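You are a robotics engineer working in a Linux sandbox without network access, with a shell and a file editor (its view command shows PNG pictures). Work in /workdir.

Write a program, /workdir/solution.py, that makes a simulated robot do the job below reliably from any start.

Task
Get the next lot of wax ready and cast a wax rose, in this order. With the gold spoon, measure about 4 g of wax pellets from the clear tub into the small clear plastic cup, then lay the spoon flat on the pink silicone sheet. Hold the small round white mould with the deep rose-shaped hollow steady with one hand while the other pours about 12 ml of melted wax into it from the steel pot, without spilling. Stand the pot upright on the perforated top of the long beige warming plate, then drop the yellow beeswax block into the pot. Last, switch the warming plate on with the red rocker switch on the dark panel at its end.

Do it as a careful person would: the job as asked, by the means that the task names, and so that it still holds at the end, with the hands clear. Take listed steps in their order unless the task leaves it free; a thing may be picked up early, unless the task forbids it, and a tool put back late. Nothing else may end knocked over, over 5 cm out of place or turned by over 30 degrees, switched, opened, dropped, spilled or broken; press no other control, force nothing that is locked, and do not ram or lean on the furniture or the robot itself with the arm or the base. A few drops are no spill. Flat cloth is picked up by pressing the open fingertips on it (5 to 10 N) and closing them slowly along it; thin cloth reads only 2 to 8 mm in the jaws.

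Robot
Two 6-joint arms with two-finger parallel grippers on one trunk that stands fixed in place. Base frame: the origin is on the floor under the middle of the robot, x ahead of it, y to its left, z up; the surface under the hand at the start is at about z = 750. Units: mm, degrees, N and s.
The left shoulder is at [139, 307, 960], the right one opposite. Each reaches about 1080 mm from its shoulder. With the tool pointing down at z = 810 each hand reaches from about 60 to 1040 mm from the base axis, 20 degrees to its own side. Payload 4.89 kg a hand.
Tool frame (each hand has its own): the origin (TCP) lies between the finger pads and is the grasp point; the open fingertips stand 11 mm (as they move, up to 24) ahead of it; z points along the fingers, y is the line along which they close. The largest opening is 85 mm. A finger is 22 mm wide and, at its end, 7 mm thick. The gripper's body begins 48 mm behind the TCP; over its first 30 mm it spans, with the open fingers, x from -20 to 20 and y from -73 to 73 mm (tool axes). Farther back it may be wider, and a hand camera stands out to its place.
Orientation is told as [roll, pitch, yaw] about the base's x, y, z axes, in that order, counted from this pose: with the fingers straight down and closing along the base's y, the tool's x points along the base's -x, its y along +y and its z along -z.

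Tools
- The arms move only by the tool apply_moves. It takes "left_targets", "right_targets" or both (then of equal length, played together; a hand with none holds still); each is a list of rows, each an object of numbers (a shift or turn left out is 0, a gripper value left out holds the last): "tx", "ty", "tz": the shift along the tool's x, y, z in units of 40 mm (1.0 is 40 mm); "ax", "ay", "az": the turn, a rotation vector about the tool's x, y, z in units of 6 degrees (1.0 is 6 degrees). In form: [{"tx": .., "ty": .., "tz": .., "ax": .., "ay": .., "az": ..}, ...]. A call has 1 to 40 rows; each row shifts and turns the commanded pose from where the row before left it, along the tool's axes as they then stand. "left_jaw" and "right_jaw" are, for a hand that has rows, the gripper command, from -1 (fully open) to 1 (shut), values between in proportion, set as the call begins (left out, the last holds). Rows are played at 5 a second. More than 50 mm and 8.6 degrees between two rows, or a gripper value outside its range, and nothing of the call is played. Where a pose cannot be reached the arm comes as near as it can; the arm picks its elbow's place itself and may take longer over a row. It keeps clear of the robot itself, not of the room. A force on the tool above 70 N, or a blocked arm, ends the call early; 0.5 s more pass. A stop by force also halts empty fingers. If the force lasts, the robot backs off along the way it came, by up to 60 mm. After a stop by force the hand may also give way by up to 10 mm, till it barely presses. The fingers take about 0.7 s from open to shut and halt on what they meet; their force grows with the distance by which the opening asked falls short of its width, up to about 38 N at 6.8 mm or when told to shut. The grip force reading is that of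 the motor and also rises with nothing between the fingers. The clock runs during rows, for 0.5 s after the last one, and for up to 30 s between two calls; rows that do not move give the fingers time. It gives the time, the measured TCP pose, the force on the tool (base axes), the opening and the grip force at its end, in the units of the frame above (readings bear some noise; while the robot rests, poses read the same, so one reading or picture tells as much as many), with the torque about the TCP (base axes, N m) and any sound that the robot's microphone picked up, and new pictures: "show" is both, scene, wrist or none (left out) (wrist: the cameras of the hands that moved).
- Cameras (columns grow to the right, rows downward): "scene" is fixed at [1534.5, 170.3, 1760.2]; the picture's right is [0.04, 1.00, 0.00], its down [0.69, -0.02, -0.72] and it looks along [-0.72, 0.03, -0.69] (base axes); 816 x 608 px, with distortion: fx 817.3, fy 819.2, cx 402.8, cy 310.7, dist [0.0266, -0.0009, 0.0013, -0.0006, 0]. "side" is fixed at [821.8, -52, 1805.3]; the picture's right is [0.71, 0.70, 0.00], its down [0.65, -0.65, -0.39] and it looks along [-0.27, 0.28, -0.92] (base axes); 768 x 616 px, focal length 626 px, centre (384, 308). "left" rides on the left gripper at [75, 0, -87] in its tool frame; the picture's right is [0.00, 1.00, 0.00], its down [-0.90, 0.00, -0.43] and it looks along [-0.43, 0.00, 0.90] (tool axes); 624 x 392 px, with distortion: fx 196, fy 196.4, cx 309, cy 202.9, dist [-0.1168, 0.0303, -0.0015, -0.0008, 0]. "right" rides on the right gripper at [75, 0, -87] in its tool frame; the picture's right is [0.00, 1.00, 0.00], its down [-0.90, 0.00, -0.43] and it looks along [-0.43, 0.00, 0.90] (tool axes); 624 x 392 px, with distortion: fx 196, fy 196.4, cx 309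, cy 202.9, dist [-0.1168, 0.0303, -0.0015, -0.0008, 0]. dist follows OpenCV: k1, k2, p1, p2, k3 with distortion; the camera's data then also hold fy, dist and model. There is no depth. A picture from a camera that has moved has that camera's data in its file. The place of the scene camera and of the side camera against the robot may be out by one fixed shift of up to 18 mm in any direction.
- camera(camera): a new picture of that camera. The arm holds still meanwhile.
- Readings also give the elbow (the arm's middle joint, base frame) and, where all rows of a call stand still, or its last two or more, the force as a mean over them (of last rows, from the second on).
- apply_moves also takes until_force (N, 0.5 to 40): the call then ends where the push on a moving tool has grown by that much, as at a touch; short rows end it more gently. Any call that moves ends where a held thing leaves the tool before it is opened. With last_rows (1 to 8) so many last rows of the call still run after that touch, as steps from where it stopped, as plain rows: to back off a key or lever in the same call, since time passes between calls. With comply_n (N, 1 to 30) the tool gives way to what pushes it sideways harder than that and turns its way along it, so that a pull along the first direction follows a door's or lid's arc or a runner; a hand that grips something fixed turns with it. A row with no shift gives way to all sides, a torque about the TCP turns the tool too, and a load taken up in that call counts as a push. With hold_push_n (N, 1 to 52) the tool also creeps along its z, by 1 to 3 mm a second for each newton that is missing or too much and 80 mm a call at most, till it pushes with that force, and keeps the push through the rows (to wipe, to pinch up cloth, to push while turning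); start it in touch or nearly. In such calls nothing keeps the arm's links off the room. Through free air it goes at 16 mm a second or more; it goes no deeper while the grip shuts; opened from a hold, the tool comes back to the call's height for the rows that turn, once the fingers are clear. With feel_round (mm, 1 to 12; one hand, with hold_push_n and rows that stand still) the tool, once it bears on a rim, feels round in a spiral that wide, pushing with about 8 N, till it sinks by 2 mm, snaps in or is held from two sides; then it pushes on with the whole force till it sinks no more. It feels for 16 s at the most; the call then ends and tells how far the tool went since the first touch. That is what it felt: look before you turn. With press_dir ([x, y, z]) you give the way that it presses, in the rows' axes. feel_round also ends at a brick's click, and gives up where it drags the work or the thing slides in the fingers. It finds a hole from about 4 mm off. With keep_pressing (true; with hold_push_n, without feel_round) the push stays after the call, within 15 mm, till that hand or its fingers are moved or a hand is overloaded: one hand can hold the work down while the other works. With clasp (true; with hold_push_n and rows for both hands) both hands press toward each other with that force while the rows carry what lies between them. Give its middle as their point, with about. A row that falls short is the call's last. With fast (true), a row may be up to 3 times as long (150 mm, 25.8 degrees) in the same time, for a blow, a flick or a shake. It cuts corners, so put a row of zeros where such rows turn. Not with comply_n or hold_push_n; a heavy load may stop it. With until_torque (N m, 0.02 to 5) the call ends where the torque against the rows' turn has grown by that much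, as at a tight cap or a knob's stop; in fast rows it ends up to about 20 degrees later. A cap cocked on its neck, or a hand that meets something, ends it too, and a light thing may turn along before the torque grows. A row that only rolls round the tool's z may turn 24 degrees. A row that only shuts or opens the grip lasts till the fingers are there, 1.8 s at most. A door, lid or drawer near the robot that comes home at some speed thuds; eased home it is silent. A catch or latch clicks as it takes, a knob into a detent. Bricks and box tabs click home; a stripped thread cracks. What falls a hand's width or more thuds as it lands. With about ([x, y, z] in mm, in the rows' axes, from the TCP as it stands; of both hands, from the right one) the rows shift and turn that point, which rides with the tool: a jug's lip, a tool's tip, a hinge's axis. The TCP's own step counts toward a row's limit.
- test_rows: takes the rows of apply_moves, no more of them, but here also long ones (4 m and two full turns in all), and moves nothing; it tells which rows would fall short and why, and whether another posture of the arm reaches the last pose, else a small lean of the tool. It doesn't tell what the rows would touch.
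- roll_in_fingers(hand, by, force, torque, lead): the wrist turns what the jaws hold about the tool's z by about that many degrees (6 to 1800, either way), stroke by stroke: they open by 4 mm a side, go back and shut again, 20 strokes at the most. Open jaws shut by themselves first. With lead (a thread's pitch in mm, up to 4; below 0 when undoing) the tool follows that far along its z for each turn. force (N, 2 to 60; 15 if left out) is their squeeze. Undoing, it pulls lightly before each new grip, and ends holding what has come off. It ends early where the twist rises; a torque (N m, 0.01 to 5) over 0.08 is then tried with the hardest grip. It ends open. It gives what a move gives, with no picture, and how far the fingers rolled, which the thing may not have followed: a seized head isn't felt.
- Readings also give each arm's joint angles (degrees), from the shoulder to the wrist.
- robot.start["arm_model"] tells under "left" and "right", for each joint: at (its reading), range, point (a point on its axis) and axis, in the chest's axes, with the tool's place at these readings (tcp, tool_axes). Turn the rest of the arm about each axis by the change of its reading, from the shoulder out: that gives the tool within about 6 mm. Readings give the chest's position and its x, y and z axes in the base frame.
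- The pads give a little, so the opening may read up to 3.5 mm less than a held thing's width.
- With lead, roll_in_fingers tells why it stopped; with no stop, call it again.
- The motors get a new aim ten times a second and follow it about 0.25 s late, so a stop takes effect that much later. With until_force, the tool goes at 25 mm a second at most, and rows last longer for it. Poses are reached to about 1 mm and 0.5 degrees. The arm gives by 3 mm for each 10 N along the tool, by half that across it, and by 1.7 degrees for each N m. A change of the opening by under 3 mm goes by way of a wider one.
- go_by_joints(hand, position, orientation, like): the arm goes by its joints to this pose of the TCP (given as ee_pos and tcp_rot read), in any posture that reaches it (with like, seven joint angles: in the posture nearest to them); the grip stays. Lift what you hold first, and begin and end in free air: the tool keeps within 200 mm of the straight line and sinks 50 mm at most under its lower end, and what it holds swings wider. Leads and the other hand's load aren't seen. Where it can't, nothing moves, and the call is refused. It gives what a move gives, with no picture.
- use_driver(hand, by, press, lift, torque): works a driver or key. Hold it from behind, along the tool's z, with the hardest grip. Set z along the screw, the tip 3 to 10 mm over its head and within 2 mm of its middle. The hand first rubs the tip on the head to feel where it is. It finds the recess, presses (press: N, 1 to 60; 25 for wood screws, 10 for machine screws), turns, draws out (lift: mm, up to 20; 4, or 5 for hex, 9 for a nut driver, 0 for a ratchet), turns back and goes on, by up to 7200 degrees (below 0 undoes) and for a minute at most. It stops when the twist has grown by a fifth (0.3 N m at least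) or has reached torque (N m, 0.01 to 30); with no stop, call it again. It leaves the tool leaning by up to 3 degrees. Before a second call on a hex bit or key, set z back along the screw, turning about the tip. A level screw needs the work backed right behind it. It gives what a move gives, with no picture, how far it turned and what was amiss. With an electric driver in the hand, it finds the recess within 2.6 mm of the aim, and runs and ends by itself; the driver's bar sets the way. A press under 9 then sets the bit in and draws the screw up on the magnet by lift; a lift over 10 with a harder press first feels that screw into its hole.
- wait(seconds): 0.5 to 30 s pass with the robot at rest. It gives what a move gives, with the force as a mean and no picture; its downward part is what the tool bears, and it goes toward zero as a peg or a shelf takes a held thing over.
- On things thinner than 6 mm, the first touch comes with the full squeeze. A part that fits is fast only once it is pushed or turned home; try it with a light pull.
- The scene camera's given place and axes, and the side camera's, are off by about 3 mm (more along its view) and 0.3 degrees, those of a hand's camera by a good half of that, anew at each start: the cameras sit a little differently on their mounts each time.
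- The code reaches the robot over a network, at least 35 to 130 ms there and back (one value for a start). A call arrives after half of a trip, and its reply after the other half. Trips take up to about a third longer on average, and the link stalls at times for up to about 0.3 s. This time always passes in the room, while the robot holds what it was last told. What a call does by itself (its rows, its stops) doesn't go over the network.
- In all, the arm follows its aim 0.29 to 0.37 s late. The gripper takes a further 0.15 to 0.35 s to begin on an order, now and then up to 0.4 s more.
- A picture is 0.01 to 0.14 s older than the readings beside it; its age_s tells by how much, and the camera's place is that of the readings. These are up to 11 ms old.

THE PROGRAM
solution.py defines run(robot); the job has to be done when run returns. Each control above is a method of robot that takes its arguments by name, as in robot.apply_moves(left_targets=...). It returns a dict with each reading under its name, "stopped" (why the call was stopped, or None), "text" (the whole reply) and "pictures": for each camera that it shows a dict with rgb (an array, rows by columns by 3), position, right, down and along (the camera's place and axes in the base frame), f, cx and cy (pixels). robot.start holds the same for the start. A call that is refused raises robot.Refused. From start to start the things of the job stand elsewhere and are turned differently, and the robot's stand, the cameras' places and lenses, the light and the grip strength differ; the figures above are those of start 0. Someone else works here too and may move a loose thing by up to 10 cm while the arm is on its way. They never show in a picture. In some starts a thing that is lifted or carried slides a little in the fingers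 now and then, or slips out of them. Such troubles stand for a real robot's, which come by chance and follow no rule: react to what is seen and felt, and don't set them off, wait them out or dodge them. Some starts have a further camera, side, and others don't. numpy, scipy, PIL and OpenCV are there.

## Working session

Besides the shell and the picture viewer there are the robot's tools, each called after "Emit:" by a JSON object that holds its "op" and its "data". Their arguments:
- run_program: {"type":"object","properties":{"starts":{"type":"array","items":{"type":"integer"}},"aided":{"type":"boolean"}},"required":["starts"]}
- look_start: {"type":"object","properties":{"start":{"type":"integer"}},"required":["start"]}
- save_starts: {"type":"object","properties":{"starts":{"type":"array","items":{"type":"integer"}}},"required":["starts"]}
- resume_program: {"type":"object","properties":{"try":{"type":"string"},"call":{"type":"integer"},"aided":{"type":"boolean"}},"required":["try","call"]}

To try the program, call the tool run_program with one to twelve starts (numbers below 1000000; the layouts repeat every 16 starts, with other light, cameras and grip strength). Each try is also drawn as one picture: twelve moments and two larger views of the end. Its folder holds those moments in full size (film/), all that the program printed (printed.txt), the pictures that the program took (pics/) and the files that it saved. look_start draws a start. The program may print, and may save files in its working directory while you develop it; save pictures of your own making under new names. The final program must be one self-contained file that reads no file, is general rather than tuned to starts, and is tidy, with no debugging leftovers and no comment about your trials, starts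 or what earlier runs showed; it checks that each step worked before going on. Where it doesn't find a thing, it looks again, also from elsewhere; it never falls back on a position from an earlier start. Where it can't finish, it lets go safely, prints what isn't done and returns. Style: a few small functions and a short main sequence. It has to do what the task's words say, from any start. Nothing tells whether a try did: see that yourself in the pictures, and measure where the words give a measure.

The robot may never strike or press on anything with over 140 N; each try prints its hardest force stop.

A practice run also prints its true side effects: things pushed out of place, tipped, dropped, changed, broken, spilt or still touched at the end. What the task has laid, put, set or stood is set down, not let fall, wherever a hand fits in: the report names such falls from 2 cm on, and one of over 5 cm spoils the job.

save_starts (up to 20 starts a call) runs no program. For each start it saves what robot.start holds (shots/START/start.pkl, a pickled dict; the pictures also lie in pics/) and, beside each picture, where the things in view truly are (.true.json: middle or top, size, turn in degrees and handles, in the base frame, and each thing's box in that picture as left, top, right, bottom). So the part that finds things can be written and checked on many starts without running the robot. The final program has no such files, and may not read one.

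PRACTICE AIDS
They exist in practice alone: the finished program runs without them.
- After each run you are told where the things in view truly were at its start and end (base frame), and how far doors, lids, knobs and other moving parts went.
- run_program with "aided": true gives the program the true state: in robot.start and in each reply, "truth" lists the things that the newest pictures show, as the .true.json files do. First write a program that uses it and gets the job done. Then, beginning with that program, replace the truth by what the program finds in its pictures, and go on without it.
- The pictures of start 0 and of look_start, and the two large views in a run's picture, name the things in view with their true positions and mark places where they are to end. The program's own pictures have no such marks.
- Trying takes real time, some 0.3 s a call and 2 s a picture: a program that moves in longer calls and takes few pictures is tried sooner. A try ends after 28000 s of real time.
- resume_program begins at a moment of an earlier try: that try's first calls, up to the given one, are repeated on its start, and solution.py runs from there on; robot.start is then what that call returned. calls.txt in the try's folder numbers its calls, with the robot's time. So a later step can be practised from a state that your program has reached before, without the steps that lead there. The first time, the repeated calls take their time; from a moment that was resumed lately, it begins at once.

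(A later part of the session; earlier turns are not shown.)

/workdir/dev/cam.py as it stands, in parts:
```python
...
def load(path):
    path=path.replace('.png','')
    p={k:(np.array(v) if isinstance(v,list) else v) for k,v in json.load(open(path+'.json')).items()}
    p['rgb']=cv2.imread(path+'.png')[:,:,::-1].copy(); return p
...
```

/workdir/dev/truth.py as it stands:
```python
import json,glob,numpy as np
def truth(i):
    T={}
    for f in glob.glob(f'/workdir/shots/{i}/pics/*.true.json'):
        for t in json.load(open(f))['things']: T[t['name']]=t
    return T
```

```bash
cd /workdir; cat dev/base.py; cat /tmp/e5.py; cat /tmp/t1.py
```

```text
import numpy as np, cv2, pickle, time
from scipy.spatial.transform import Rotation as Rot
R0=np.diag([-1.,1,-1])
def rpy(r,p,y): return Rot.from_euler('xyz',[r,p,y],degrees=True).as_matrix()@R0
def rv(v): return Rot.from_rotvec(np.radians(np.asarray(v,float))).as_matrix()
def unit(v): v=np.asarray(v,float); return v/np.linalg.norm(v)
class Bot:
    def __init__(s,robot):
        s.r=robot; s.last=robot.start; s.shots=[]; s.cmd={h:s.pose(h) for h in('left','right')}
    def pose(s,h):
        return np.array(s.last[h+'_ee_pos'],float), rpy(*s.last[h+'_tcp_rot'])
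    def rows(s,h,way,step=40,turn=7,start=None):
        p,R=start or s.cmd[h]; out=[]
        for q,Q in way:
            q=np.asarray(q,float)
            w=Rot.from_matrix(R.T@Q).as_rotvec(degrees=True)
            n=max(1,int(np.ceil(max(np.linalg.norm(q-p)/step,np.linalg.norm(w)/turn))))
            d=(q-p)/n
            for i in range(n):
                t=R.T@d/40; a=w/n/6
                out.append(dict(tx=t[0],ty=t[1],tz=t[2],ax=a[0],ay=a[1],az=a[2]))
                R=R@rv(w/n)
            p,R=q,Q
        return [{k:float(v) for k,v in r.items()} for r in out]
    def go(s,h,*way,step=40,turn=7,jaw=None,show=None,hold=0,**kw):
        rows=s.rows(h,way,step,turn)+[{'tx':0.0}]*hold
        while rows:
            a={h+'_targets':rows[:40]}; rows=rows[40:]
            if jaw is not None: a[h+'_jaw']=jaw
            if show and not rows: a['show']=show
            s.last=s.r.apply_moves(**a,**kw)
            if s.last['stopped']: print('STOP',s.last['stopped']); break
        p,R=s.pose(h); q,Q=way[-1] if way else s.cmd[h]
        if s.last['stopped'] or np.linalg.norm(p-q)>8: s.cmd[h]=(p,R)
        elif way: s.cmd[h]=(q+.3*(p-q),Q@rv(.3*Rot.from_matrix(Q.T@R).as_rotvec(degrees=True)))
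        if show: 
            for c,p in s.last['pictures'].items(): s.shots.append((c,p,{k:v for k,v in s.last.items() if k!='pictures' and k not in('left','right','scene','side')}))
        if way:
            p,R=s.pose(h); e=np.linalg.norm(p-way[-1][0]); ea=Rot.from_matrix(R.T@way[-1][1]).magnitude()*57.3
            if e>2 or ea>1: print('off',h,np.round(p-way[-1][0],1),round(ea,1))
        return s.last
    def cam(s,c):
        r=s.r.camera(camera=c); s.shots.append((c,r['pictures'][c],{k:v for k,v in r.items() if k!='pictures' and k not in('left','right','scene','side')})); return r
    def save(s,name='shots.pkl'):
        pickle.dump(s.shots,open(name,'wb'))
def campose(eye,target,yaw):
    """tool pose that puts the hand camera at eye, looking at target; yaw = heading of picture's down"""
    al=unit(np.asarray(target,float)-eye)
    d=np.array([np.cos(np.radians(yaw)),np.sin(np.radians(yaw)),0]); 
    right=unit(np.cross(d,al)); down=np.cross(al,right)
    C=np.array([[0,1,0],[-.902,0,-.432],[-.432,0,.902]]).T
    R=np.array([right,down,al]).T@C.T
    R=Rot.from_matrix(R).as_matrix()
    return np.asarray(eye,float)-R@np.array([75,0,-87.]),R
def things(r): 
    t=r['truth']
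    if isinstance(t,dict): t=t.get('things',t)
    return {x['name']:x for x in t}
def H(p,R): 
    M=np.eye(4); M[:3,:3]=R; M[:3,3]=p; return M
def PR(M): return M[:3,3].copy(),M[:3,:3].copy()
def frame(p,head,pitch=0,roll=0): return H(p,Rot.from_euler('xyz',[roll,pitch,head],degrees=True).as_matrix())
def dirv(h): return np.array([np.cos(np.radians(h)),np.sin(np.radians(h)),0])
def jaw(w): return 1-2*w/85
inv=np.linalg.inv
def info(r,h): return r['time_s'],r[h+'_ee_pos'],r[h+'_tcp_rot'],'F',r[h+'_wrist_force'],'M',r[h+'_moment'],'w',r[h+'_gripper_width'],r[h+'_grip_force'],r[h+'_joint angles']
up=lambda M,z: H([0,0,z],np.eye(3))@M
KEY={1512:4,1504:20,1362:36,1193:52,1364:68,1344:84,1063:100,1418:116,164:132,1718:148,1277:164,1087:180}
def potframe(s):
    c=np.array(s['centre'])-38*dirv(s['yaw']); c[2]=750; return frame(c,s['yaw'])
pot=lambda r:(lambda s:s and (s['centre'],s['yaw'],s['tilt']))(things(r).get('steel melting pot'))
def pour(robot,final):
    b=Bot(robot); T=things(robot.start); h='right'; g='left'
    P=potframe(T['steel melting pot'])
    R=rpy(0,30,0); G=H(np.array([69.5,0,49]),R); B=H([0,0,-70],np.eye(3))
    r=b.go(h,PR(P@G@B),jaw=jaw(52),show='wrist'); T.update(things(r)); P=potframe(T['steel melting pot']); print('before',pot(r))
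    r=b.go(h,PR(P@G@B),PR(P@G),step=20,hold=1)
    r=b.go(h,hold=6,jaw=1,show='wrist'); print(info(r,h),pot(r))
    P=potframe(things(r)['steel melting pot']); G=inv(P)@H(*b.pose(h))
    r=b.go(h,PR(up(P@G,70)),step=10,hold=2,show='wrist'); print('lifted',info(r,h),pot(r))
    if r['stopped']: return
    d=pot(r)[2]; piv=H([68,0,60],np.eye(3)); G=inv(piv@frame([0,0,0],0,-d)@inv(piv))@G
    m=np.array(T['white rose mould']['centre'],float)
    az=45; yaw=az-90
    R=rpy(0,62,az+30); 
    r=b.go(h,PR(frame([m[0]+40,m[1]-130,860],yaw)@G),step=15,turn=3); print(info(r,h),pot(r))
    if r['stopped']: return
    if final is None:
        r=b.go(g,(m+[20,100,200],R),(m+[0,0,50]-70*R[:,2],R),show='wrist'); T.update(things(r)); m=np.array(T['white rose mould']['centre'],float)
        if r['stopped']: return
        r=b.go(g,(m+[0,0,6]-60*R[:,2],R),(m+[0,0,3]-5*R[:,2],R),step=15)
        r=b.go(g,hold=7,jaw=jaw(60),show='wrist'); print(info(r,g),things(r).get('white rose mould'))
    else: m=m+[70,-130,0]
    def W(th,back=0,dz=0):
        t=np.radians(th); z=799+.6*max(0,61*np.cos(t)-25*np.sin(t))+dz
        return PR(frame([*(m-(6+back)*dirv(az))[:2],z],yaw,0,-th)@H([0,-72,-61],np.eye(3))@G)
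    r=b.go(h,W(0,60,50),W(25,40,20),W(40,0,0),step=12,turn=3,show='wrist'); print(info(r,h),pot(r))
    if final is None:
        b.cam(g)
        for th in range(46,63,1):
            if r['stopped']: break
            r=b.go(h,W(th),turn=.5,hold=10,show='wrist'); b.cam(g); print(th,info(r,h)[:3],pot(r))
    else:
        r=b.go(h,W(46),turn=1)
        r=b.go(h,W(final),turn=.3,hold=2); robot.wait(seconds=6); r=b.go(h,hold=1,show='wrist'); print(final,info(r,h)[:3],pot(r))
    r=b.go(h,W(40),W(30,40,20),step=12,turn=3,show='wrist')
    r=b.go(h,W(0,60,50),step=12,turn=3,show='wrist')
    if final is None: b.cam(g)
    b.save()
def pellets(robot,n):
    b=Bot(robot); T=things(robot.start); h='left'
    b.go('right',([450,-350,1100],rpy(0,0,0)),step=48)
    s=T['gold wax spoon']; head=s['yaw']+180
    S=frame(np.array(s['centre'])+60*dirv(head)+[0,0,4],head)
    Rg=np.diag([1.,-1,-1])
    G=H(np.array([-103,0,-4])-Rg[:,2]*21,Rg)
    p0,R_=b.pose(h)
    r=b.go(h,(p0,rpy(0,0,-120)),PR(up(S@G,100)),jaw=jaw(22),hold=1,show='wrist'); print(info(r,h)); T.update(things(r))
    s=T['gold wax spoon']; head=s['yaw']+180
    S=frame(np.array(s['centre'])+60*dirv(head)+[0,0,4],head)
    r=b.go(h,PR(up(S@G,100)),PR(up(S@G,8)),hold=1)
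    r=b.go(h,PR(up(S@G,-5)),step=1.5,until_force=2); print(info(r,h))
    r=b.go(h,hold=6,jaw=1,show='wrist'); print(info(r,h))
    G=inv(S)@H(*b.pose(h))
    r=b.go(h,PR(up(S@G,120)),show='wrist'); print(info(r,h),things(r).get('gold wax spoon'))
    if r['stopped']: return
    for k in range(n):
        T.update(things(r))
        c=np.array(T['tub of wax pellets']['centre'],float); c[2]=0
        hd=90
        W=lambda u,z,pi: PR(frame(c+u*dirv(hd)+[0,0,z],hd,pi)@G)
        r=b.go(h,W(-5,870,30),W(-5,840,55),show='wrist')
        T.update(things(r)); c=np.array(T['tub of wax pellets']['centre'],float); c[2]=0
        r=b.go(h,W(-5,840,55),W(-5,790,55),step=15); 
        r=b.go(h,W(8,769,55),W(20,768,41),W(22,780,34),W(22,795,25),step=6,turn=3)
        r=b.go(h,W(22,815,10),W(22,840,0),step=10,turn=4,show='wrist'); print(info(r,h))
        c=np.array([470+45*(k%3),330-45*(k//3),0.])
        r=b.go(h,W(-3,840,0),W(0,775,15),step=20)
        r=b.go(h,W(0,771,45),W(0,771,70),step=12,turn=5,hold=3)
        r=b.go(h,W(0,840,60),show='wrist')
    r=b.go(h,campose([515,310,900],[515,310,750],-90),show='wrist')
    b.save()
def run(robot):
    import os; t0=time.time(); print(os.getcwd())
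    k=KEY[int(robot.start['pictures']['scene']['position'][0])]
    if k in(4,20): pour(robot,None)
    elif k<130: pour(robot,{36:52,52:54,68:56,84:58,100:61,116:66}[k])
    else: pellets(robot,{132:3,148:4,164:5,180:6}[k])
    print(time.time()-t0)
import sys,time; sys.path.insert(0,'dev')
from truth import truth
exec(open('src/a_geometry.py').read()+open('src/b_room.py').read())
def layout(i):
    T=truth(i); c=lambda n:np.array([*T[n]['centre'][:2],750.])
    y=T['steel melting pot']['yaw']
    return dict(plate=frame(T['warming plate top']['top']),tub=frame(c('tub of wax pellets')),cup=frame(c('small weighing cup')),mould=frame(c('white rose mould')),block=frame(c('yellow beeswax block'),T['yellow beeswax block']['yaw']),pot=frame(c('steel melting pot'),y)@shift(-41),spoon=frame(c('gold wax spoon'),T['gold wax spoon']['yaw']+180)@shift(60,0,7))
POT_GRIP=tool((73,0,49),0,30)
HELD=inv(shift(68,0,60)@frame(pitch=-9)@shift(-68,0,-60))@POT_GRIP
def pouring(mould,az,spout,tilt,back=0,rise=0):
    t=np.radians(tilt); z=44+max(33*(61*np.cos(t)-16*np.sin(t))/(16*np.cos(t)+61*np.sin(t)),10) if tilt>30 else 90
    return frame(above(mould,z+rise),az)@shift(-back)@frame(heading=-90*spout,roll=-spout*tilt)@shift(0,-63*spout,-61)
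def holding(mould,az): return tool(above(mould,23),az,62)@shift(0,0,-5)
def search(th,offs=(-30,-15,0,15,30,45,60)):
    out=[]; m=th['mould']; B=obstacles(th,('pot','mould')); load=carried(inv(HELD),POT)
    for side,spout,az in itertools.product((-1,1),(1,-1),range(0,360,10)):
        P=np.array([pouring(m,az,spout,0,70),pouring(m,az,spout,25,50,-10),pouring(m,az,spout,42,20),pouring(m,az,spout,58)])@HELD
        c1=clearance(side,P,B,load)
        if c1<0: continue
        O=body(side,P).reshape(-1,4); L=carried(P,load).reshape(-1,4)
        for off in offs:
            Hh=holding(m,az+spout*off); Q=np.array([shift(0,0,40)@Hh@shift(0,0,-70),Hh])
            c2=clearance(-side,Q,B,other=O); c3=ball_gap(carried(Hh,HAND),L)+15
            out.append((round(min(c1,c2,c3)),side,spout,az,off,round(c1),round(c2),round(c3)))
    return sorted(out,reverse=True)
if __name__=='__main__':
  for i in range(16):
    th=layout(i); t=time.time(); o=search(th)
    print(i,th['mould'][:2,3],'grasp R %.0f L %.0f'%tuple(clearance(s,[th['pot']@POT_GRIP@shift(0,0,-70),th['pot']@POT_GRIP],obstacles(th,('pot',))) for s in(-1,1)),[next((x for x in o if x[1]==s and x[2]==p),None) for s in(-1,1) for p in(1,-1)],round(time.time()-t,1))
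```

View /workdir/start0/pics/000_scene.png

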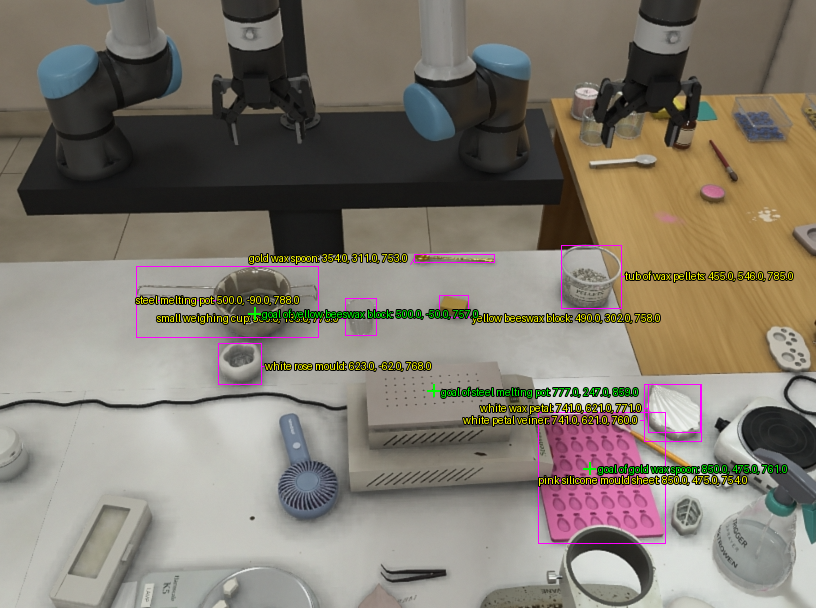

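```bash
cd /workdir; cat dev/cam.py dev/fit.py dev/truth.py dev/mont.py; cat /tmp/p5.py; cat /tmp/l.py; python /tmp/l.py
```

```text
import numpy as np, cv2, json, pickle
def load(path):
    path=path.replace('.png','')
    p={k:(np.array(v) if isinstance(v,list) else v) for k,v in json.load(open(path+'.json')).items()}
    p['rgb']=cv2.imread(path+'.png')[:,:,::-1].copy(); return p
def project(p,X):
    X=np.asarray(X,float)-p['position']
    z=X@p['along']; x=X@p['right']/z; y=X@p['down']/z
    k1,k2,p1,p2,k3=p.get('dist',np.zeros(5)); r=x*x+y*y; g=1+r*(k1+r*(k2+r*k3))
    u=p['f']*(x*g+2*p1*x*y+p2*(r+2*x*x))+p['cx']; v=p.get('fy',p['f'])*(y*g+p1*(r+2*y*y)+2*p2*x*y)+p['cy']
    return np.where((z>1)[...,None],np.stack([u,v],-1),-1e4)
def ray(p,uv):
    uv=np.asarray(uv,float); K=np.array([[p['f'],0,p['cx']],[0,p.get('fy',p['f']),p['cy']],[0,0,1]])
    n=cv2.undistortPointsIter(uv.reshape(-1,1,2),K,np.array(p.get('dist',np.zeros(5)),float),None,None,(3,50,1e-7)).reshape(uv.shape)
    return n[...,:1]*p['right']+n[...,1:]*p['down']+p['along']
def hit(p,uv,z):
    d=ray(p,uv); return p['position']+d*((z-p['position'][2])/d[...,2:])
def tri(obs):
    A=np.zeros((3,3));b=np.zeros(3)
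    for p,uv in obs:
        d=ray(p,uv); d/=np.linalg.norm(d); M=np.eye(3)-np.outer(d,d); A+=M; b+=M@p['position']
    X=np.linalg.solve(A,b); return X,[np.round(project(p,X)-uv,1) for p,uv in obs]
def plane(p,c,u,v,hu,hv,res,grid=None):
    a=np.arange(-hu,hu,res); b=np.arange(-hv,hv,res)
    X=np.asarray(c,float)+a[None,:,None]*np.asarray(u,float)+b[:,None,None]*np.asarray(v,float)
    m=project(p,X).astype(np.float32)
    im=cv2.remap(p['rgb'],m[...,0],m[...,1],cv2.INTER_CUBIC)[:,:,::-1].copy()
    if grid:
        for t in np.arange(-(hu//grid)*grid,hu,grid):
            x=int(round((t+hu)/res)); cv2.line(im,(x,0),(x,6),(0,0,255),1); cv2.putText(im,'%g'%t,(x-8,18),0,.33,(0,0,255),1)
            for s in np.arange(-(hv//grid)*grid,hv,grid): cv2.circle(im,(x,int(round((s+hv)/res))),1,(0,0,255),-1)
        for s in np.arange(-(hv//grid)*grid,hv,grid): cv2.putText(im,'%g'%s,(0,int((s+hv)/res)+4),0,.33,(0,0,255),1)
    return im
def top(p,c,hu,hv,res,grid=None): return plane(p,c,[0,1,0],[1,0,0],hu,hv,res,grid)
import numpy as np, cv2
from scipy.optimize import least_squares
from scipy.ndimage import map_coordinates
from cam import project
CAP=.1; OUT=.3
def grey(p):
    if 'grey' not in p: p['grey']=np.log(cv2.GaussianBlur(p['rgb'].astype(np.float32).mean(2),(0,0),.7)+12)
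    return p['grey']
def sample(im,uv):
    uv=uv.astype(np.float32)
    return cv2.remap(im,uv[...,0],uv[...,1],cv2.INTER_LINEAR,borderMode=cv2.BORDER_CONSTANT,borderValue=(np.nan,)*3)
def edges(p,X,Xt,Xo,reach,pol=1,im=None):
    uv=project(p,X); t=project(p,Xt)-uv; n=np.stack([t[:,1],-t[:,0]],-1); n/=np.linalg.norm(n,axis=1,keepdims=True)+1e-9
    n*=np.sign(((project(p,Xo)-uv)*n).sum(1))[:,None]
    s=np.arange(-reach-1,reach+1.01,.25)
    v=sample(grey(p) if im is None else im,uv[:,None]+s[None,:,None]*n[:,None])
    g=np.nan_to_num((v[:,8:]-v[:,:-8])); g=g*pol if pol else abs(g); s=s[4:-4]
    peak=(g>=np.roll(g,1,1))&(g>=np.roll(g,-1,1))
    k=(peak*np.minimum(g,CAP)*(1+OUT*s/reach-.2*(s/reach)**2)).argmax(1); 
    return uv+s[k][:,None]*n,n,g[np.arange(len(k)),k]
def fit(pics,model,x0,reaches=(6,3,2),pol=1,prior=None,thr=.06):
    x=np.array(x0,float)
    for reach in reaches:
        E=[edges(p,*model(x),reach,pol) for p in pics]
        def res(y):
            X=model(y)[0]
            r=[((project(p,X)-q)*n).sum(1)*np.clip(g/thr-.5,0,1) for p,(q,n,g) in zip(pics,E)]
            return np.concatenate(r+([(y-x0)/prior] if prior is not None else []))
        x=least_squares(res,x,loss='cauchy',f_scale=reach/5).x
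    X=model(x)[0]
    d=np.concatenate([((project(p,X)-q)*n).sum(1) for p,(q,n,g) in zip(pics,E)]); g=np.concatenate([e[2] for e in E])
    return x,np.mean((abs(d)<1)&(g>thr)),d,g
def fit(pics,model,x0,reaches=(8,6,4,3,2,2),pol=1,prior=None,thr=.06):
    x=np.array(x0,float); x0=x.copy(); W=np.diag(1/np.asarray(prior if prior is not None else [100.]*len(x),float)**2)
    for reach in reaches:
        E=[edges(p,*model(x),reach,pol) for p in pics]
        def res(y):
            X=model(y)[0]
            return np.concatenate([((project(p,X)-q)*n).sum(1) for p,(q,n,g) in zip(pics,E)])
        g=np.concatenate([e[2] for e in E]); r=res(x); J=np.stack([(res(x+.01*e)-r)/.01 for e in np.eye(len(x))],1); d=r
        for sc in np.geomspace(reach,max(reach/6,.4),6):
            w=np.clip(g/thr-.5,0,1)/(1+(d/sc)**2)**2
            dx=-np.linalg.solve(J.T*w@J+W,J.T*w@r+W@(x-x0)); d=r+J@dx
        x=x+dx
    return x,np.mean((abs(d)<1)&(g>thr)),d,g
import json,glob,numpy as np
def truth(i):
    T={}
    for f in glob.glob(f'/workdir/shots/{i}/pics/*.true.json'):
        for t in json.load(open(f))['things']: T[t['name']]=t
    return T
import sys,cv2,numpy as np
def mont(ims,cols,out,scale=1,labels=None):
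    h=max(i.shape[0] for i in ims); w=max(i.shape[1] for i in ims)
    rows=(len(ims)+cols-1)//cols
    M=np.zeros((rows*int(h*scale),cols*int(w*scale),3),np.uint8)
    for k,i in enumerate(ims):
        if i.ndim==2: i=np.dstack([i]*3)
        i=cv2.resize(i,None,fx=scale,fy=scale,interpolation=cv2.INTER_CUBIC)[:int(h*scale),:int(w*scale)].copy()
        if labels: cv2.putText(i,str(labels[k]),(4,14),0,.5,(0,255,255),1)
        y,x=(k//cols)*int(h*scale),(k%cols)*int(w*scale)
        M[y:y+i.shape[0],x:x+i.shape[1]]=i
    cv2.imwrite(out,M)
if __name__=='__main__':
    out,cols,scale=sys.argv[1],int(sys.argv[2]),float(sys.argv[3]); crop=None; fs=sys.argv[4:]
    if ',' in fs[0]: crop=list(map(int,fs[0].split(','))); fs=fs[1:]
    ims=[cv2.imread(f) for f in fs]
    if crop: ims=[i[crop[1]:crop[3],crop[0]:crop[2]] for i in ims]
    mont(ims,cols,out,scale,[f.split('/')[-1] for f in fs])
exec(open('/tmp/p2.py').read().split('D=[]')[0])
Rr=np.array([67.1]*5+[67.4,68.6,70.6,72.9,73.7]); Zz=np.array([61.8]*5+[61.6,61.6,60.7,59.8,59.8])
def D6(x): return H([0,0,61],np.eye(3))@H(x[:3],rv(x[3:]))@H([0,0,-61],np.eye(3))
for s,sp in zip([36,52,68,84,100,116,4],[3,18,15,25,41,50,0]):
    S=pickle.load(open(f'runs/009_start{s}/shots.pkl','rb')); S=[x for x in S if x[0]=='right']
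    out=[]
    for k in range(1,6):
        p={a:np.array(b) for a,b in S[k][1].items()}; r=S[k][2]; Tl=H(np.array(r['right_ee_pos']),rpy(*r['right_tcp_rot']))
        if k==1:
            t=things(r)['steel melting pot']; c=np.array(t['centre'])-41*dirv(t['yaw']); G=inv(Tl)@frame([c[0],c[1],750],t['yaw'])
        best=None
        for dd in ([0] if k==1 else [0,4,8]):
            piv=H([68,0,60],np.eye(3)); P0=Tl@G@piv@frame([0,0,0],0,-dd)@inv(piv)
            x,q,d,g=fit([p],mk(Rr,Zz,lambda x:P0@D6(x)),np.zeros(6),prior=[3]*6)
            if best is None or q>best[0]: best=q,P0@D6(x)
        q,P=best
        G=inv(Tl)@P
        if k==1: G1=G; E=P[:3,:3].T@frame([0,0,0],np.degrees(np.arctan2(P[1,0],P[0,0])))[:3,:3]
        rel=Rot.from_matrix(G1[:3,:3].T@G[:3,:3]).as_rotvec(degrees=True)
        u=(P[:3,:3]@E)[2]
        out.append('%.2f rel%s tilt %.1f/%.1f/%s dir %.0f'%(q,rel.round(1),np.degrees(np.arccos(P[2,2])),np.degrees(np.arccos(u[2])),things(r)['steel melting pot']['tilt'],np.degrees(np.arctan2(u[0],-u[1]))))
    print(s,sp,*out,sep='\n   ')
import sys; sys.path.insert(0,'dev')
from truth import truth
import numpy as np
for i in range(16):
    T=truth(i); o=[]
    for k,n in [('pl','warming plate top'),('sp','gold wax spoon'),('tub','tub of wax pellets'),('cup','small weighing cup'),('blk','yellow beeswax block'),('pot','steel melting pot'),('m','white rose mould')]:
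        t=T.get(n); c=t.get('centre',t.get('top')); o.append('%s %d,%d'%(k,c[0],c[1])+(' @%d'%t['yaw'] if k in('sp','pot','pl') else ''))
    print(i,' | '.join(o))
0 pl 777,247 @-90 | sp 354,311 @86 | tub 455,546 | cup 530,136 | blk 490,302 | pot 500,-90 @-90 | m 623,-62
1 pl 777,247 @-90 | sp 407,460 @149 | tub 585,543 | cup 380,225 | blk 489,193 | pot 470,-83 @-90 | m 627,-298
2 pl 727,247 @-90 | sp 467,523 @16 | tub 468,388 | cup 353,162 | blk 308,317 | pot 379,-126 @98 | m 579,-167
3 pl 777,297 @-90 | sp 386,268 @47 | tub 433,557 | cup 585,162 | blk 379,80 | pot 553,-52 @-96 | m 450,-280
4 pl 776,248 @-90 | sp 386,240 @-160 | tub 502,519 | cup 633,211 | blk 363,147 | pot 561,-44 @-97 | m 429,-312
5 pl 777,247 @-90 | sp 548,517 @42 | tub 557,308 | cup 508,184 | blk 366,108 | pot 500,-90 @-90 | m 364,-251
6 pl 777,297 @-90 | sp 349,208 @91 | tub 533,591 | cup 623,143 | blk 509,221 | pot 505,-38 @-180 | m 614,-264
7 pl 777,297 @-90 | sp 498,470 @167 | tub 587,590 | cup 616,173 | blk 354,169 | pot 459,41 @178 | m 418,-266
8 pl 827,247 @-90 | sp 456,447 @164 | tub 668,461 | cup 500,334 | blk 602,217 | pot 550,-90 @-90 | m 582,-318
9 pl 826,248 @-90 | sp 657,250 @-50 | tub 634,517 | cup 652,121 | blk 438,245 | pot 601,-236 @111 | m 407,-284
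10 pl 727,247 @-90 | sp 490,263 @144 | tub 467,514 | cup 598,424 | blk 326,-108 | pot 519,25 @94 | m 434,-336
11 pl 777,297 @-90 | sp 498,595 @143 | tub 580,327 | cup 577,156 | blk 496,215 | pot 449,-9 @163 | m 458,-205
12 pl 777,247 @-90 | sp 444,347 @-67 | tub 524,500 | cup 607,274 | blk 356,132 | pot 495,-47 @-21 | m 474,-329
13 pl 776,248 @-90 | sp 447,321 @54 | tub 525,483 | cup 576,141 | blk 459,193 | pot 505,-79 @-19 | m 514,-343
14 pl 827,247 @-90 | sp 447,224 @164 | tub 473,437 | cup 652,90 | blk 451,90 | pot 479,-221 @-80 | m 673,-76
15 pl 776,248 @-90 | sp 574,418 @-15 | tub 564,263 | cup 565,129 | blk 349,138 | pot 450,-79 @-36 | m 521,-325
```

```bash
cd /workdir; ls shots/3 shots/3/pics; python -c "
import pickle,json
s=pickle.load(open('shots/3/start.pkl','rb'))
print(s.keys())
print({k:v for k,v in s['pictures']['left'].items() if k!='rgb'})
print({k:v for k,v in s['pictures']['scene'].items() if k!='rgb'})
"; cat shots/3/pics/*scene.true.json | python -c "
import json,sys
d=json.load(sys.stdin)
for x in (d if isinstance(d,list) else d.get('things',d)): print(x)
"; for i in $(seq 0 15); do ls shots/$i/pics | grep -c side.png; done | tr '\n' ' '
```

```text
shots/3:
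pics
start.pkl

shots/3/pics:
000_left.json
000_left.png
000_left.true.json
000_right.json
000_right.png
000_right.true.json
000_scene.json
000_scene.png
000_scene.true.json
000_side.json
000_side.png
000_side.true.json
dict_keys(['stopped', 'text', 'time_s', 'left_ee_pos', 'left_tcp_rot', 'left_wrist_force', 'left_moment', 'left_gripper_width', 'left_grip_force', 'left_joint angles', 'left_elbow', 'right_ee_pos', 'right_tcp_rot', 'right_wrist_force', 'right_moment', 'right_gripper_width', 'right_grip_force', 'right_joint angles', 'right_elbow', 'chest position', 'chest axes', 'pictures', 'arm_model'])
{'position': array([ 531.4,  491. , 1132.2]), 'right': array([6.0e-04, 1.0e+00, 1.4e-03]), 'down': array([ 0.9031, -0.0011,  0.4294]), 'along': array([ 0.4294,  0.001 , -0.9031]), 'f': 196.0, 'cx': 309.0, 'cy': 202.9, 'fy': 196.4, 'dist': array([-0.1168,  0.0303, -0.0015, -0.0008,  0.    ]), 'model': 'radial', 'age_s': 0.019}
{'position': array([1300. ,  -10.1, 1660.3]), 'right': array([0.2422, 0.9702, 0.    ]), 'down': array([ 0.7071, -0.1765, -0.6847]), 'along': array([-0.6643,  0.1659, -0.7288]), 'f': 580.5, 'cx': 402.8, 'cy': 310.7, 'fy': 581.8, 'dist': array([ 0.0266, -0.0009,  0.0013, -0.0006,  0.    ]), 'model': 'radial', 'age_s': 0.037}
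{'name': 'gold wax spoon', 'centre': [386.0, 268.0, 753.0], 'size': [150.0, 21.0, 10.0], 'yaw': 47.0, 'tilt': 2, 'foot_top_z': [745.0, 761.0], 'box': [390, 266, 450, 293]}
{'name': 'tub of wax pellets', 'centre': [433.0, 557.0, 785.0], 'size': [100.0, 98.0, 70.0], 'yaw': -58.0, 'tilt': 0, 'foot_top_z': [750.0, 820.0], 'box': [527, 235, 575, 285]}
{'name': 'small weighing cup', 'centre': [585.0, 162.0, 773.0], 'size': [52.0, 52.0, 45.0], 'yaw': 107.0, 'tilt': 0, 'foot_top_z': [750.0, 795.0], 'box': [379, 331, 406, 363]}
{'name': 'pink silicone mould sheet', 'centre': [850.0, 525.0, 754.0], 'size': [158.0, 216.0, 8.0], 'yaw': -89.0, 'tilt': 0, 'foot_top_z': [750.0, 758.0], 'box': [574, 372, 698, 495]}
{'name': 'steel melting pot', 'centre': [553.0, -52.0, 788.0], 'size': [307.0, 148.0, 76.0], 'yaw': -96.0, 'tilt': 0, 'foot_top_z': [750.0, 826.0], 'handles': [[542.0, -151.0, 819.0]], 'box': [195, 314, 360, 381]}
{'name': 'white rose mould', 'centre': [450.0, -280.0, 768.0], 'size': [66.0, 66.0, 36.0], 'yaw': -144.0, 'tilt': 0, 'foot_top_z': [750.0, 786.0], 'box': [143, 323, 182, 358]}
{'name': 'warming plate top', 'top': [777.0, 297.0, 859.0], 'size': [180.0, 96.0], 'yaw': -90.0}
{'name': 'yellow beeswax block', 'centre': [379.0, 80.0, 758.0], 'size': [45.0, 30.0, 16.0], 'yaw': -103.0, 'tilt': 0, 'foot_top_z': [750.0, 766.0], 'box': [325, 283, 347, 297]}
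{'name': 'warming plate', 'centre': [788.0, 313.0, 804.0], 'size': [291.0, 164.0, 109.0], 'yaw': -88.0, 'tilt': 0, 'foot_top_z': [750.0, 859.0], 'box': [409, 350, 600, 483]}
{'name': 'white wax petal', 'centre': [741.0, 671.0, 771.0], 'size': [77.0, 100.0, 2.0], 'yaw': -73.0, 'tilt': 1, 'foot_top_z': [769.0, 772.0], 'box': [646, 344, 693, 382]}
{'name': 'white petal veiner', 'centre': [741.0, 671.0, 760.0], 'size': [82.0, 106.0, 19.0], 'yaw': -73.0, 'tilt': 0, 'foot_top_z': [750.0, 769.0], 'box': [642, 344, 694, 390]}
{'name': 'orange modelling tool', 'centre': [817.0, 638.0, 760.0], 'size': [172.0, 9.0, 9.0], 'yaw': -132.0, 'tilt': 6, 'foot_top_z': [752.0, 768.0], 'box': [624, 380, 720, 420]}
{'name': 'warming plate cord', 'centre': [699.0, -190.0, 757.0], 'corners': [[763.0, -508.0, 761.0], [734.0, 165.0, 780.0], [734.0, 165.0, 780.0], [724.0, -491.0, 763.0]], 'top_z': 782.0, 'box': [12, 403, 413, 504]}
{'name': 'hot plate knob', 'centre': [785.0, 738.0, 773.0], 'handles': [[781.0, 734.0, 773.0]], 'moves': 'turns', 'axis': [0.75, 0.66, 0.0], 'pivot': [790.0, 743.0, 773.0], 'now': 0.0, 'shut_open': [0.0, 240.0], 'box': [703, 365, 718, 378]}
{'name': 'fan button', 'centre': [804.0, 91.0, 779.0], 'handles': [[804.0, 91.0, 780.0]], 'moves': 'slides', 'axis': [0.0, 0.0, -1.0], 'now': -0.0, 'shut_open': [0.0, 2.0], 'box': [377, 447, 385, 454]}
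{'name': 'blue hand fan', 'centre': [825.0, 97.0, 768.0], 'size': [86.0, 185.0, 37.0], 'yaw': -74.0, 'tilt': 0, 'foot_top_z': [750.0, 787.0], 'box': [357, 420, 428, 517]}
1 1 1 1 1 1 1 1 1 1 1 1 1 1 1 1 
```

```bash
cd /workdir; python dev/mont.py /tmp/m.png 4 0.55 $(for i in $(seq 0 15); do echo shots/$i/pics/000_scene.png; done); python dev/mont.py /tmp/m2.png 4 0.5 $(for i in $(seq 0 15); do echo shots/$i/pics/000_side.png; done); python -c "
import pickle
for i in range(16):
    s=pickle.load(open(f'shots/{i}/start.pkl','rb')); print(i,list(s['pictures']),s['left_ee_pos'],s['left_tcp_rot'],s['right_ee_pos'],s['right_tcp_rot'],s['chest position'])
"
```

```text
0 ['scene', 'right', 'left', 'side'] [501.5, 562.6, 1104.7] [0.0, 0.0, 0.0] [474.3, 8.4, 1106.5] [0.0, -0.1, 0.0] [-0.1, 0.1, 960.0]
1 ['scene', 'right', 'left', 'side'] [488.8, 457.2, 1093.5] [0.0, 0.0, 0.0] [560.1, -10.3, 1093.8] [0.1, 0.0, 0.0] [0.0, 0.0, 960.1]
2 ['scene', 'right', 'left', 'side'] [517.1, 534.0, 1084.1] [0.0, 0.0, 0.0] [558.3, -48.4, 1066.7] [0.1, 0.0, 0.0] [-0.1, -0.1, 960.3]
3 ['scene', 'right', 'left', 'side'] [608.0, 491.3, 1044.6] [0.0, 0.0, 0.0] [558.8, -40.0, 1085.0] [0.1, 0.0, 0.0] [0.0, -0.1, 960.1]
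4 ['scene', 'right', 'left', 'side'] [592.4, 429.3, 1145.8] [0.0, 0.0, 0.0] [553.0, -91.7, 1115.5] [0.0, 0.0, 0.0] [0.2, 0.1, 959.9]
5 ['scene', 'right', 'left', 'side'] [456.4, 400.7, 1132.3] [0.0, 0.0, 0.0] [560.1, -15.3, 1086.0] [0.1, 0.0, 0.0] [-0.1, -0.0, 960.0]
6 ['scene', 'right', 'left', 'side'] [537.6, 556.2, 1117.6] [0.0, 0.0, 0.0] [473.9, -21.4, 1139.1] [0.0, 0.0, 0.0] [0.1, -0.0, 959.8]
7 ['scene', 'right', 'left', 'side'] [447.5, 452.4, 1048.0] [0.0, 0.0, 0.0] [474.3, 11.6, 1103.9] [0.0, 0.0, 0.0] [-0.1, -0.0, 960.2]
8 ['scene', 'right', 'left', 'side'] [503.5, 436.2, 1133.7] [0.0, 0.0, 0.0] [630.0, -130.6, 1049.2] [0.0, 0.0, 0.0] [-0.1, -0.0, 960.1]
9 ['scene', 'right', 'left', 'side'] [551.7, 435.0, 1053.1] [0.0, 0.0, 0.0] [472.1, -44.8, 1114.5] [0.0, 0.0, 0.0] [-0.1, 0.0, 960.0]
10 ['scene', 'right', 'left', 'side'] [472.6, 362.7, 1117.5] [0.0, 0.0, 0.0] [557.9, -53.0, 1091.6] [0.1, 0.0, 0.0] [-0.2, -0.1, 960.0]
11 ['scene', 'right', 'left', 'side'] [442.4, 420.8, 1148.1] [0.0, 0.0, 0.0] [556.7, -63.4, 1082.0] [0.1, 0.0, 0.0] [-0.1, -0.0, 960.0]
12 ['scene', 'right', 'left', 'side'] [519.4, 443.9, 1108.4] [0.0, 0.0, 0.0] [556.0, -69.1, 1079.6] [0.1, 0.0, 0.0] [0.1, 0.2, 960.0]
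13 ['scene', 'right', 'left', 'side'] [639.8, 436.3, 1112.5] [0.0, 0.0, 0.0] [468.2, -75.8, 1142.9] [0.0, 0.0, 0.0] [0.1, -0.0, 959.9]
14 ['scene', 'right', 'left', 'side'] [632.4, 429.5, 1111.3] [0.0, 0.0, 0.0] [550.2, -107.6, 1074.2] [0.1, 0.0, 0.0] [0.1, 0.0, 959.9]
15 ['scene', 'right', 'left', 'side'] [619.5, 494.1, 1093.2] [0.0, 0.0, 0.0] [470.9, -57.5, 1149.7] [0.0, 0.0, 0.0] [0.0, -0.1, 960.0]
```

View /tmp/m.png

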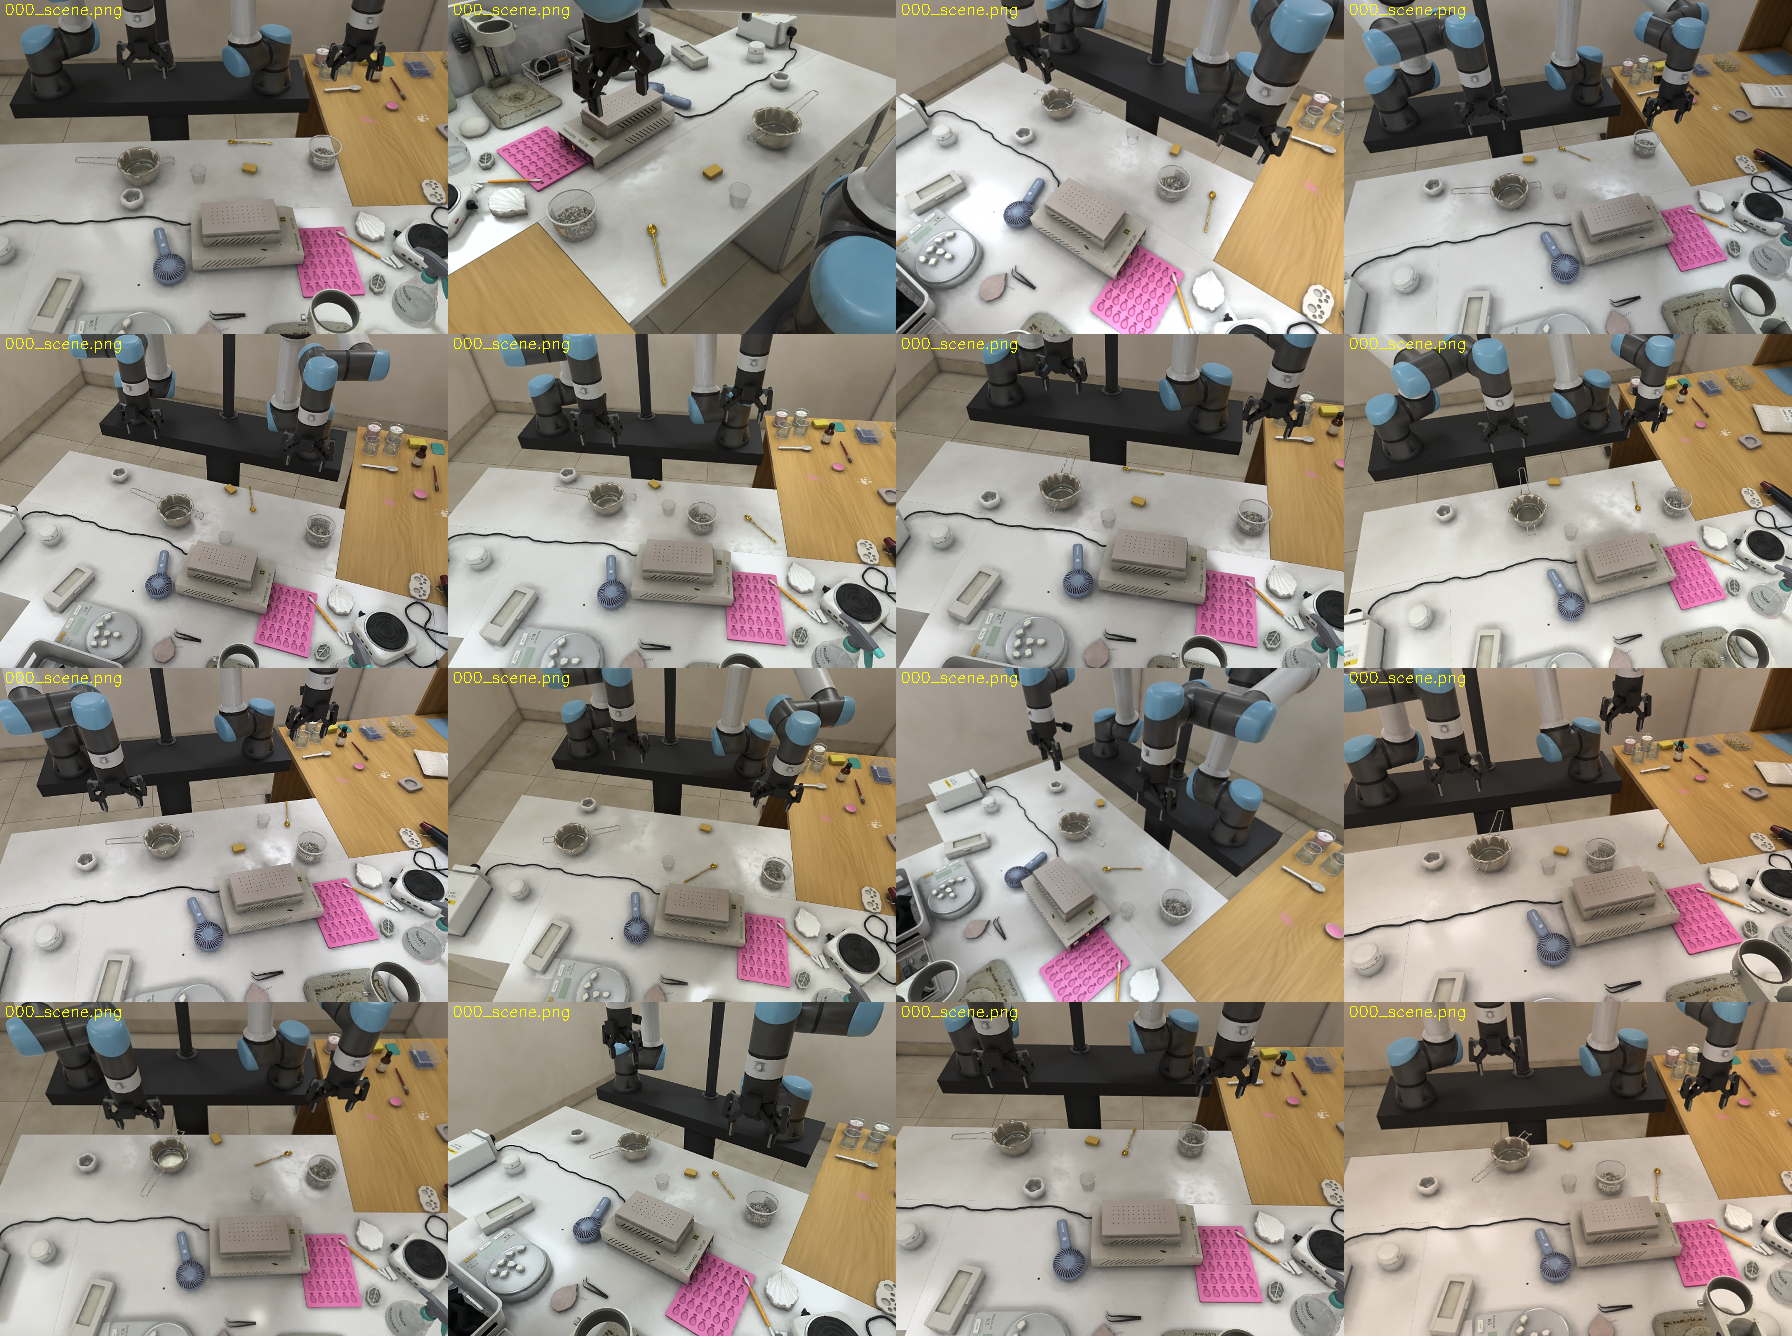

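```bash
cd /workdir; ls runs/009_start4/pics | grep left.png | tr '\n' ' '; F=$(ls runs/009_start4/pics/*left.png); python dev/mont.py /tmp/m.png 6 1.6 220,110,400,280 $F
```

```text
000_left.png 009_left.png 012_left.png 016_left.png 019_left.png 021_left.png 024_left.png 026_left.png 029_left.png 031_left.png 034_left.png 036_left.png 039_left.png 041_left.png 044_left.png 046_left.png 049_left.png 051_left.png 054_left.png 056_left.png 059_left.png 063_left.png 
```

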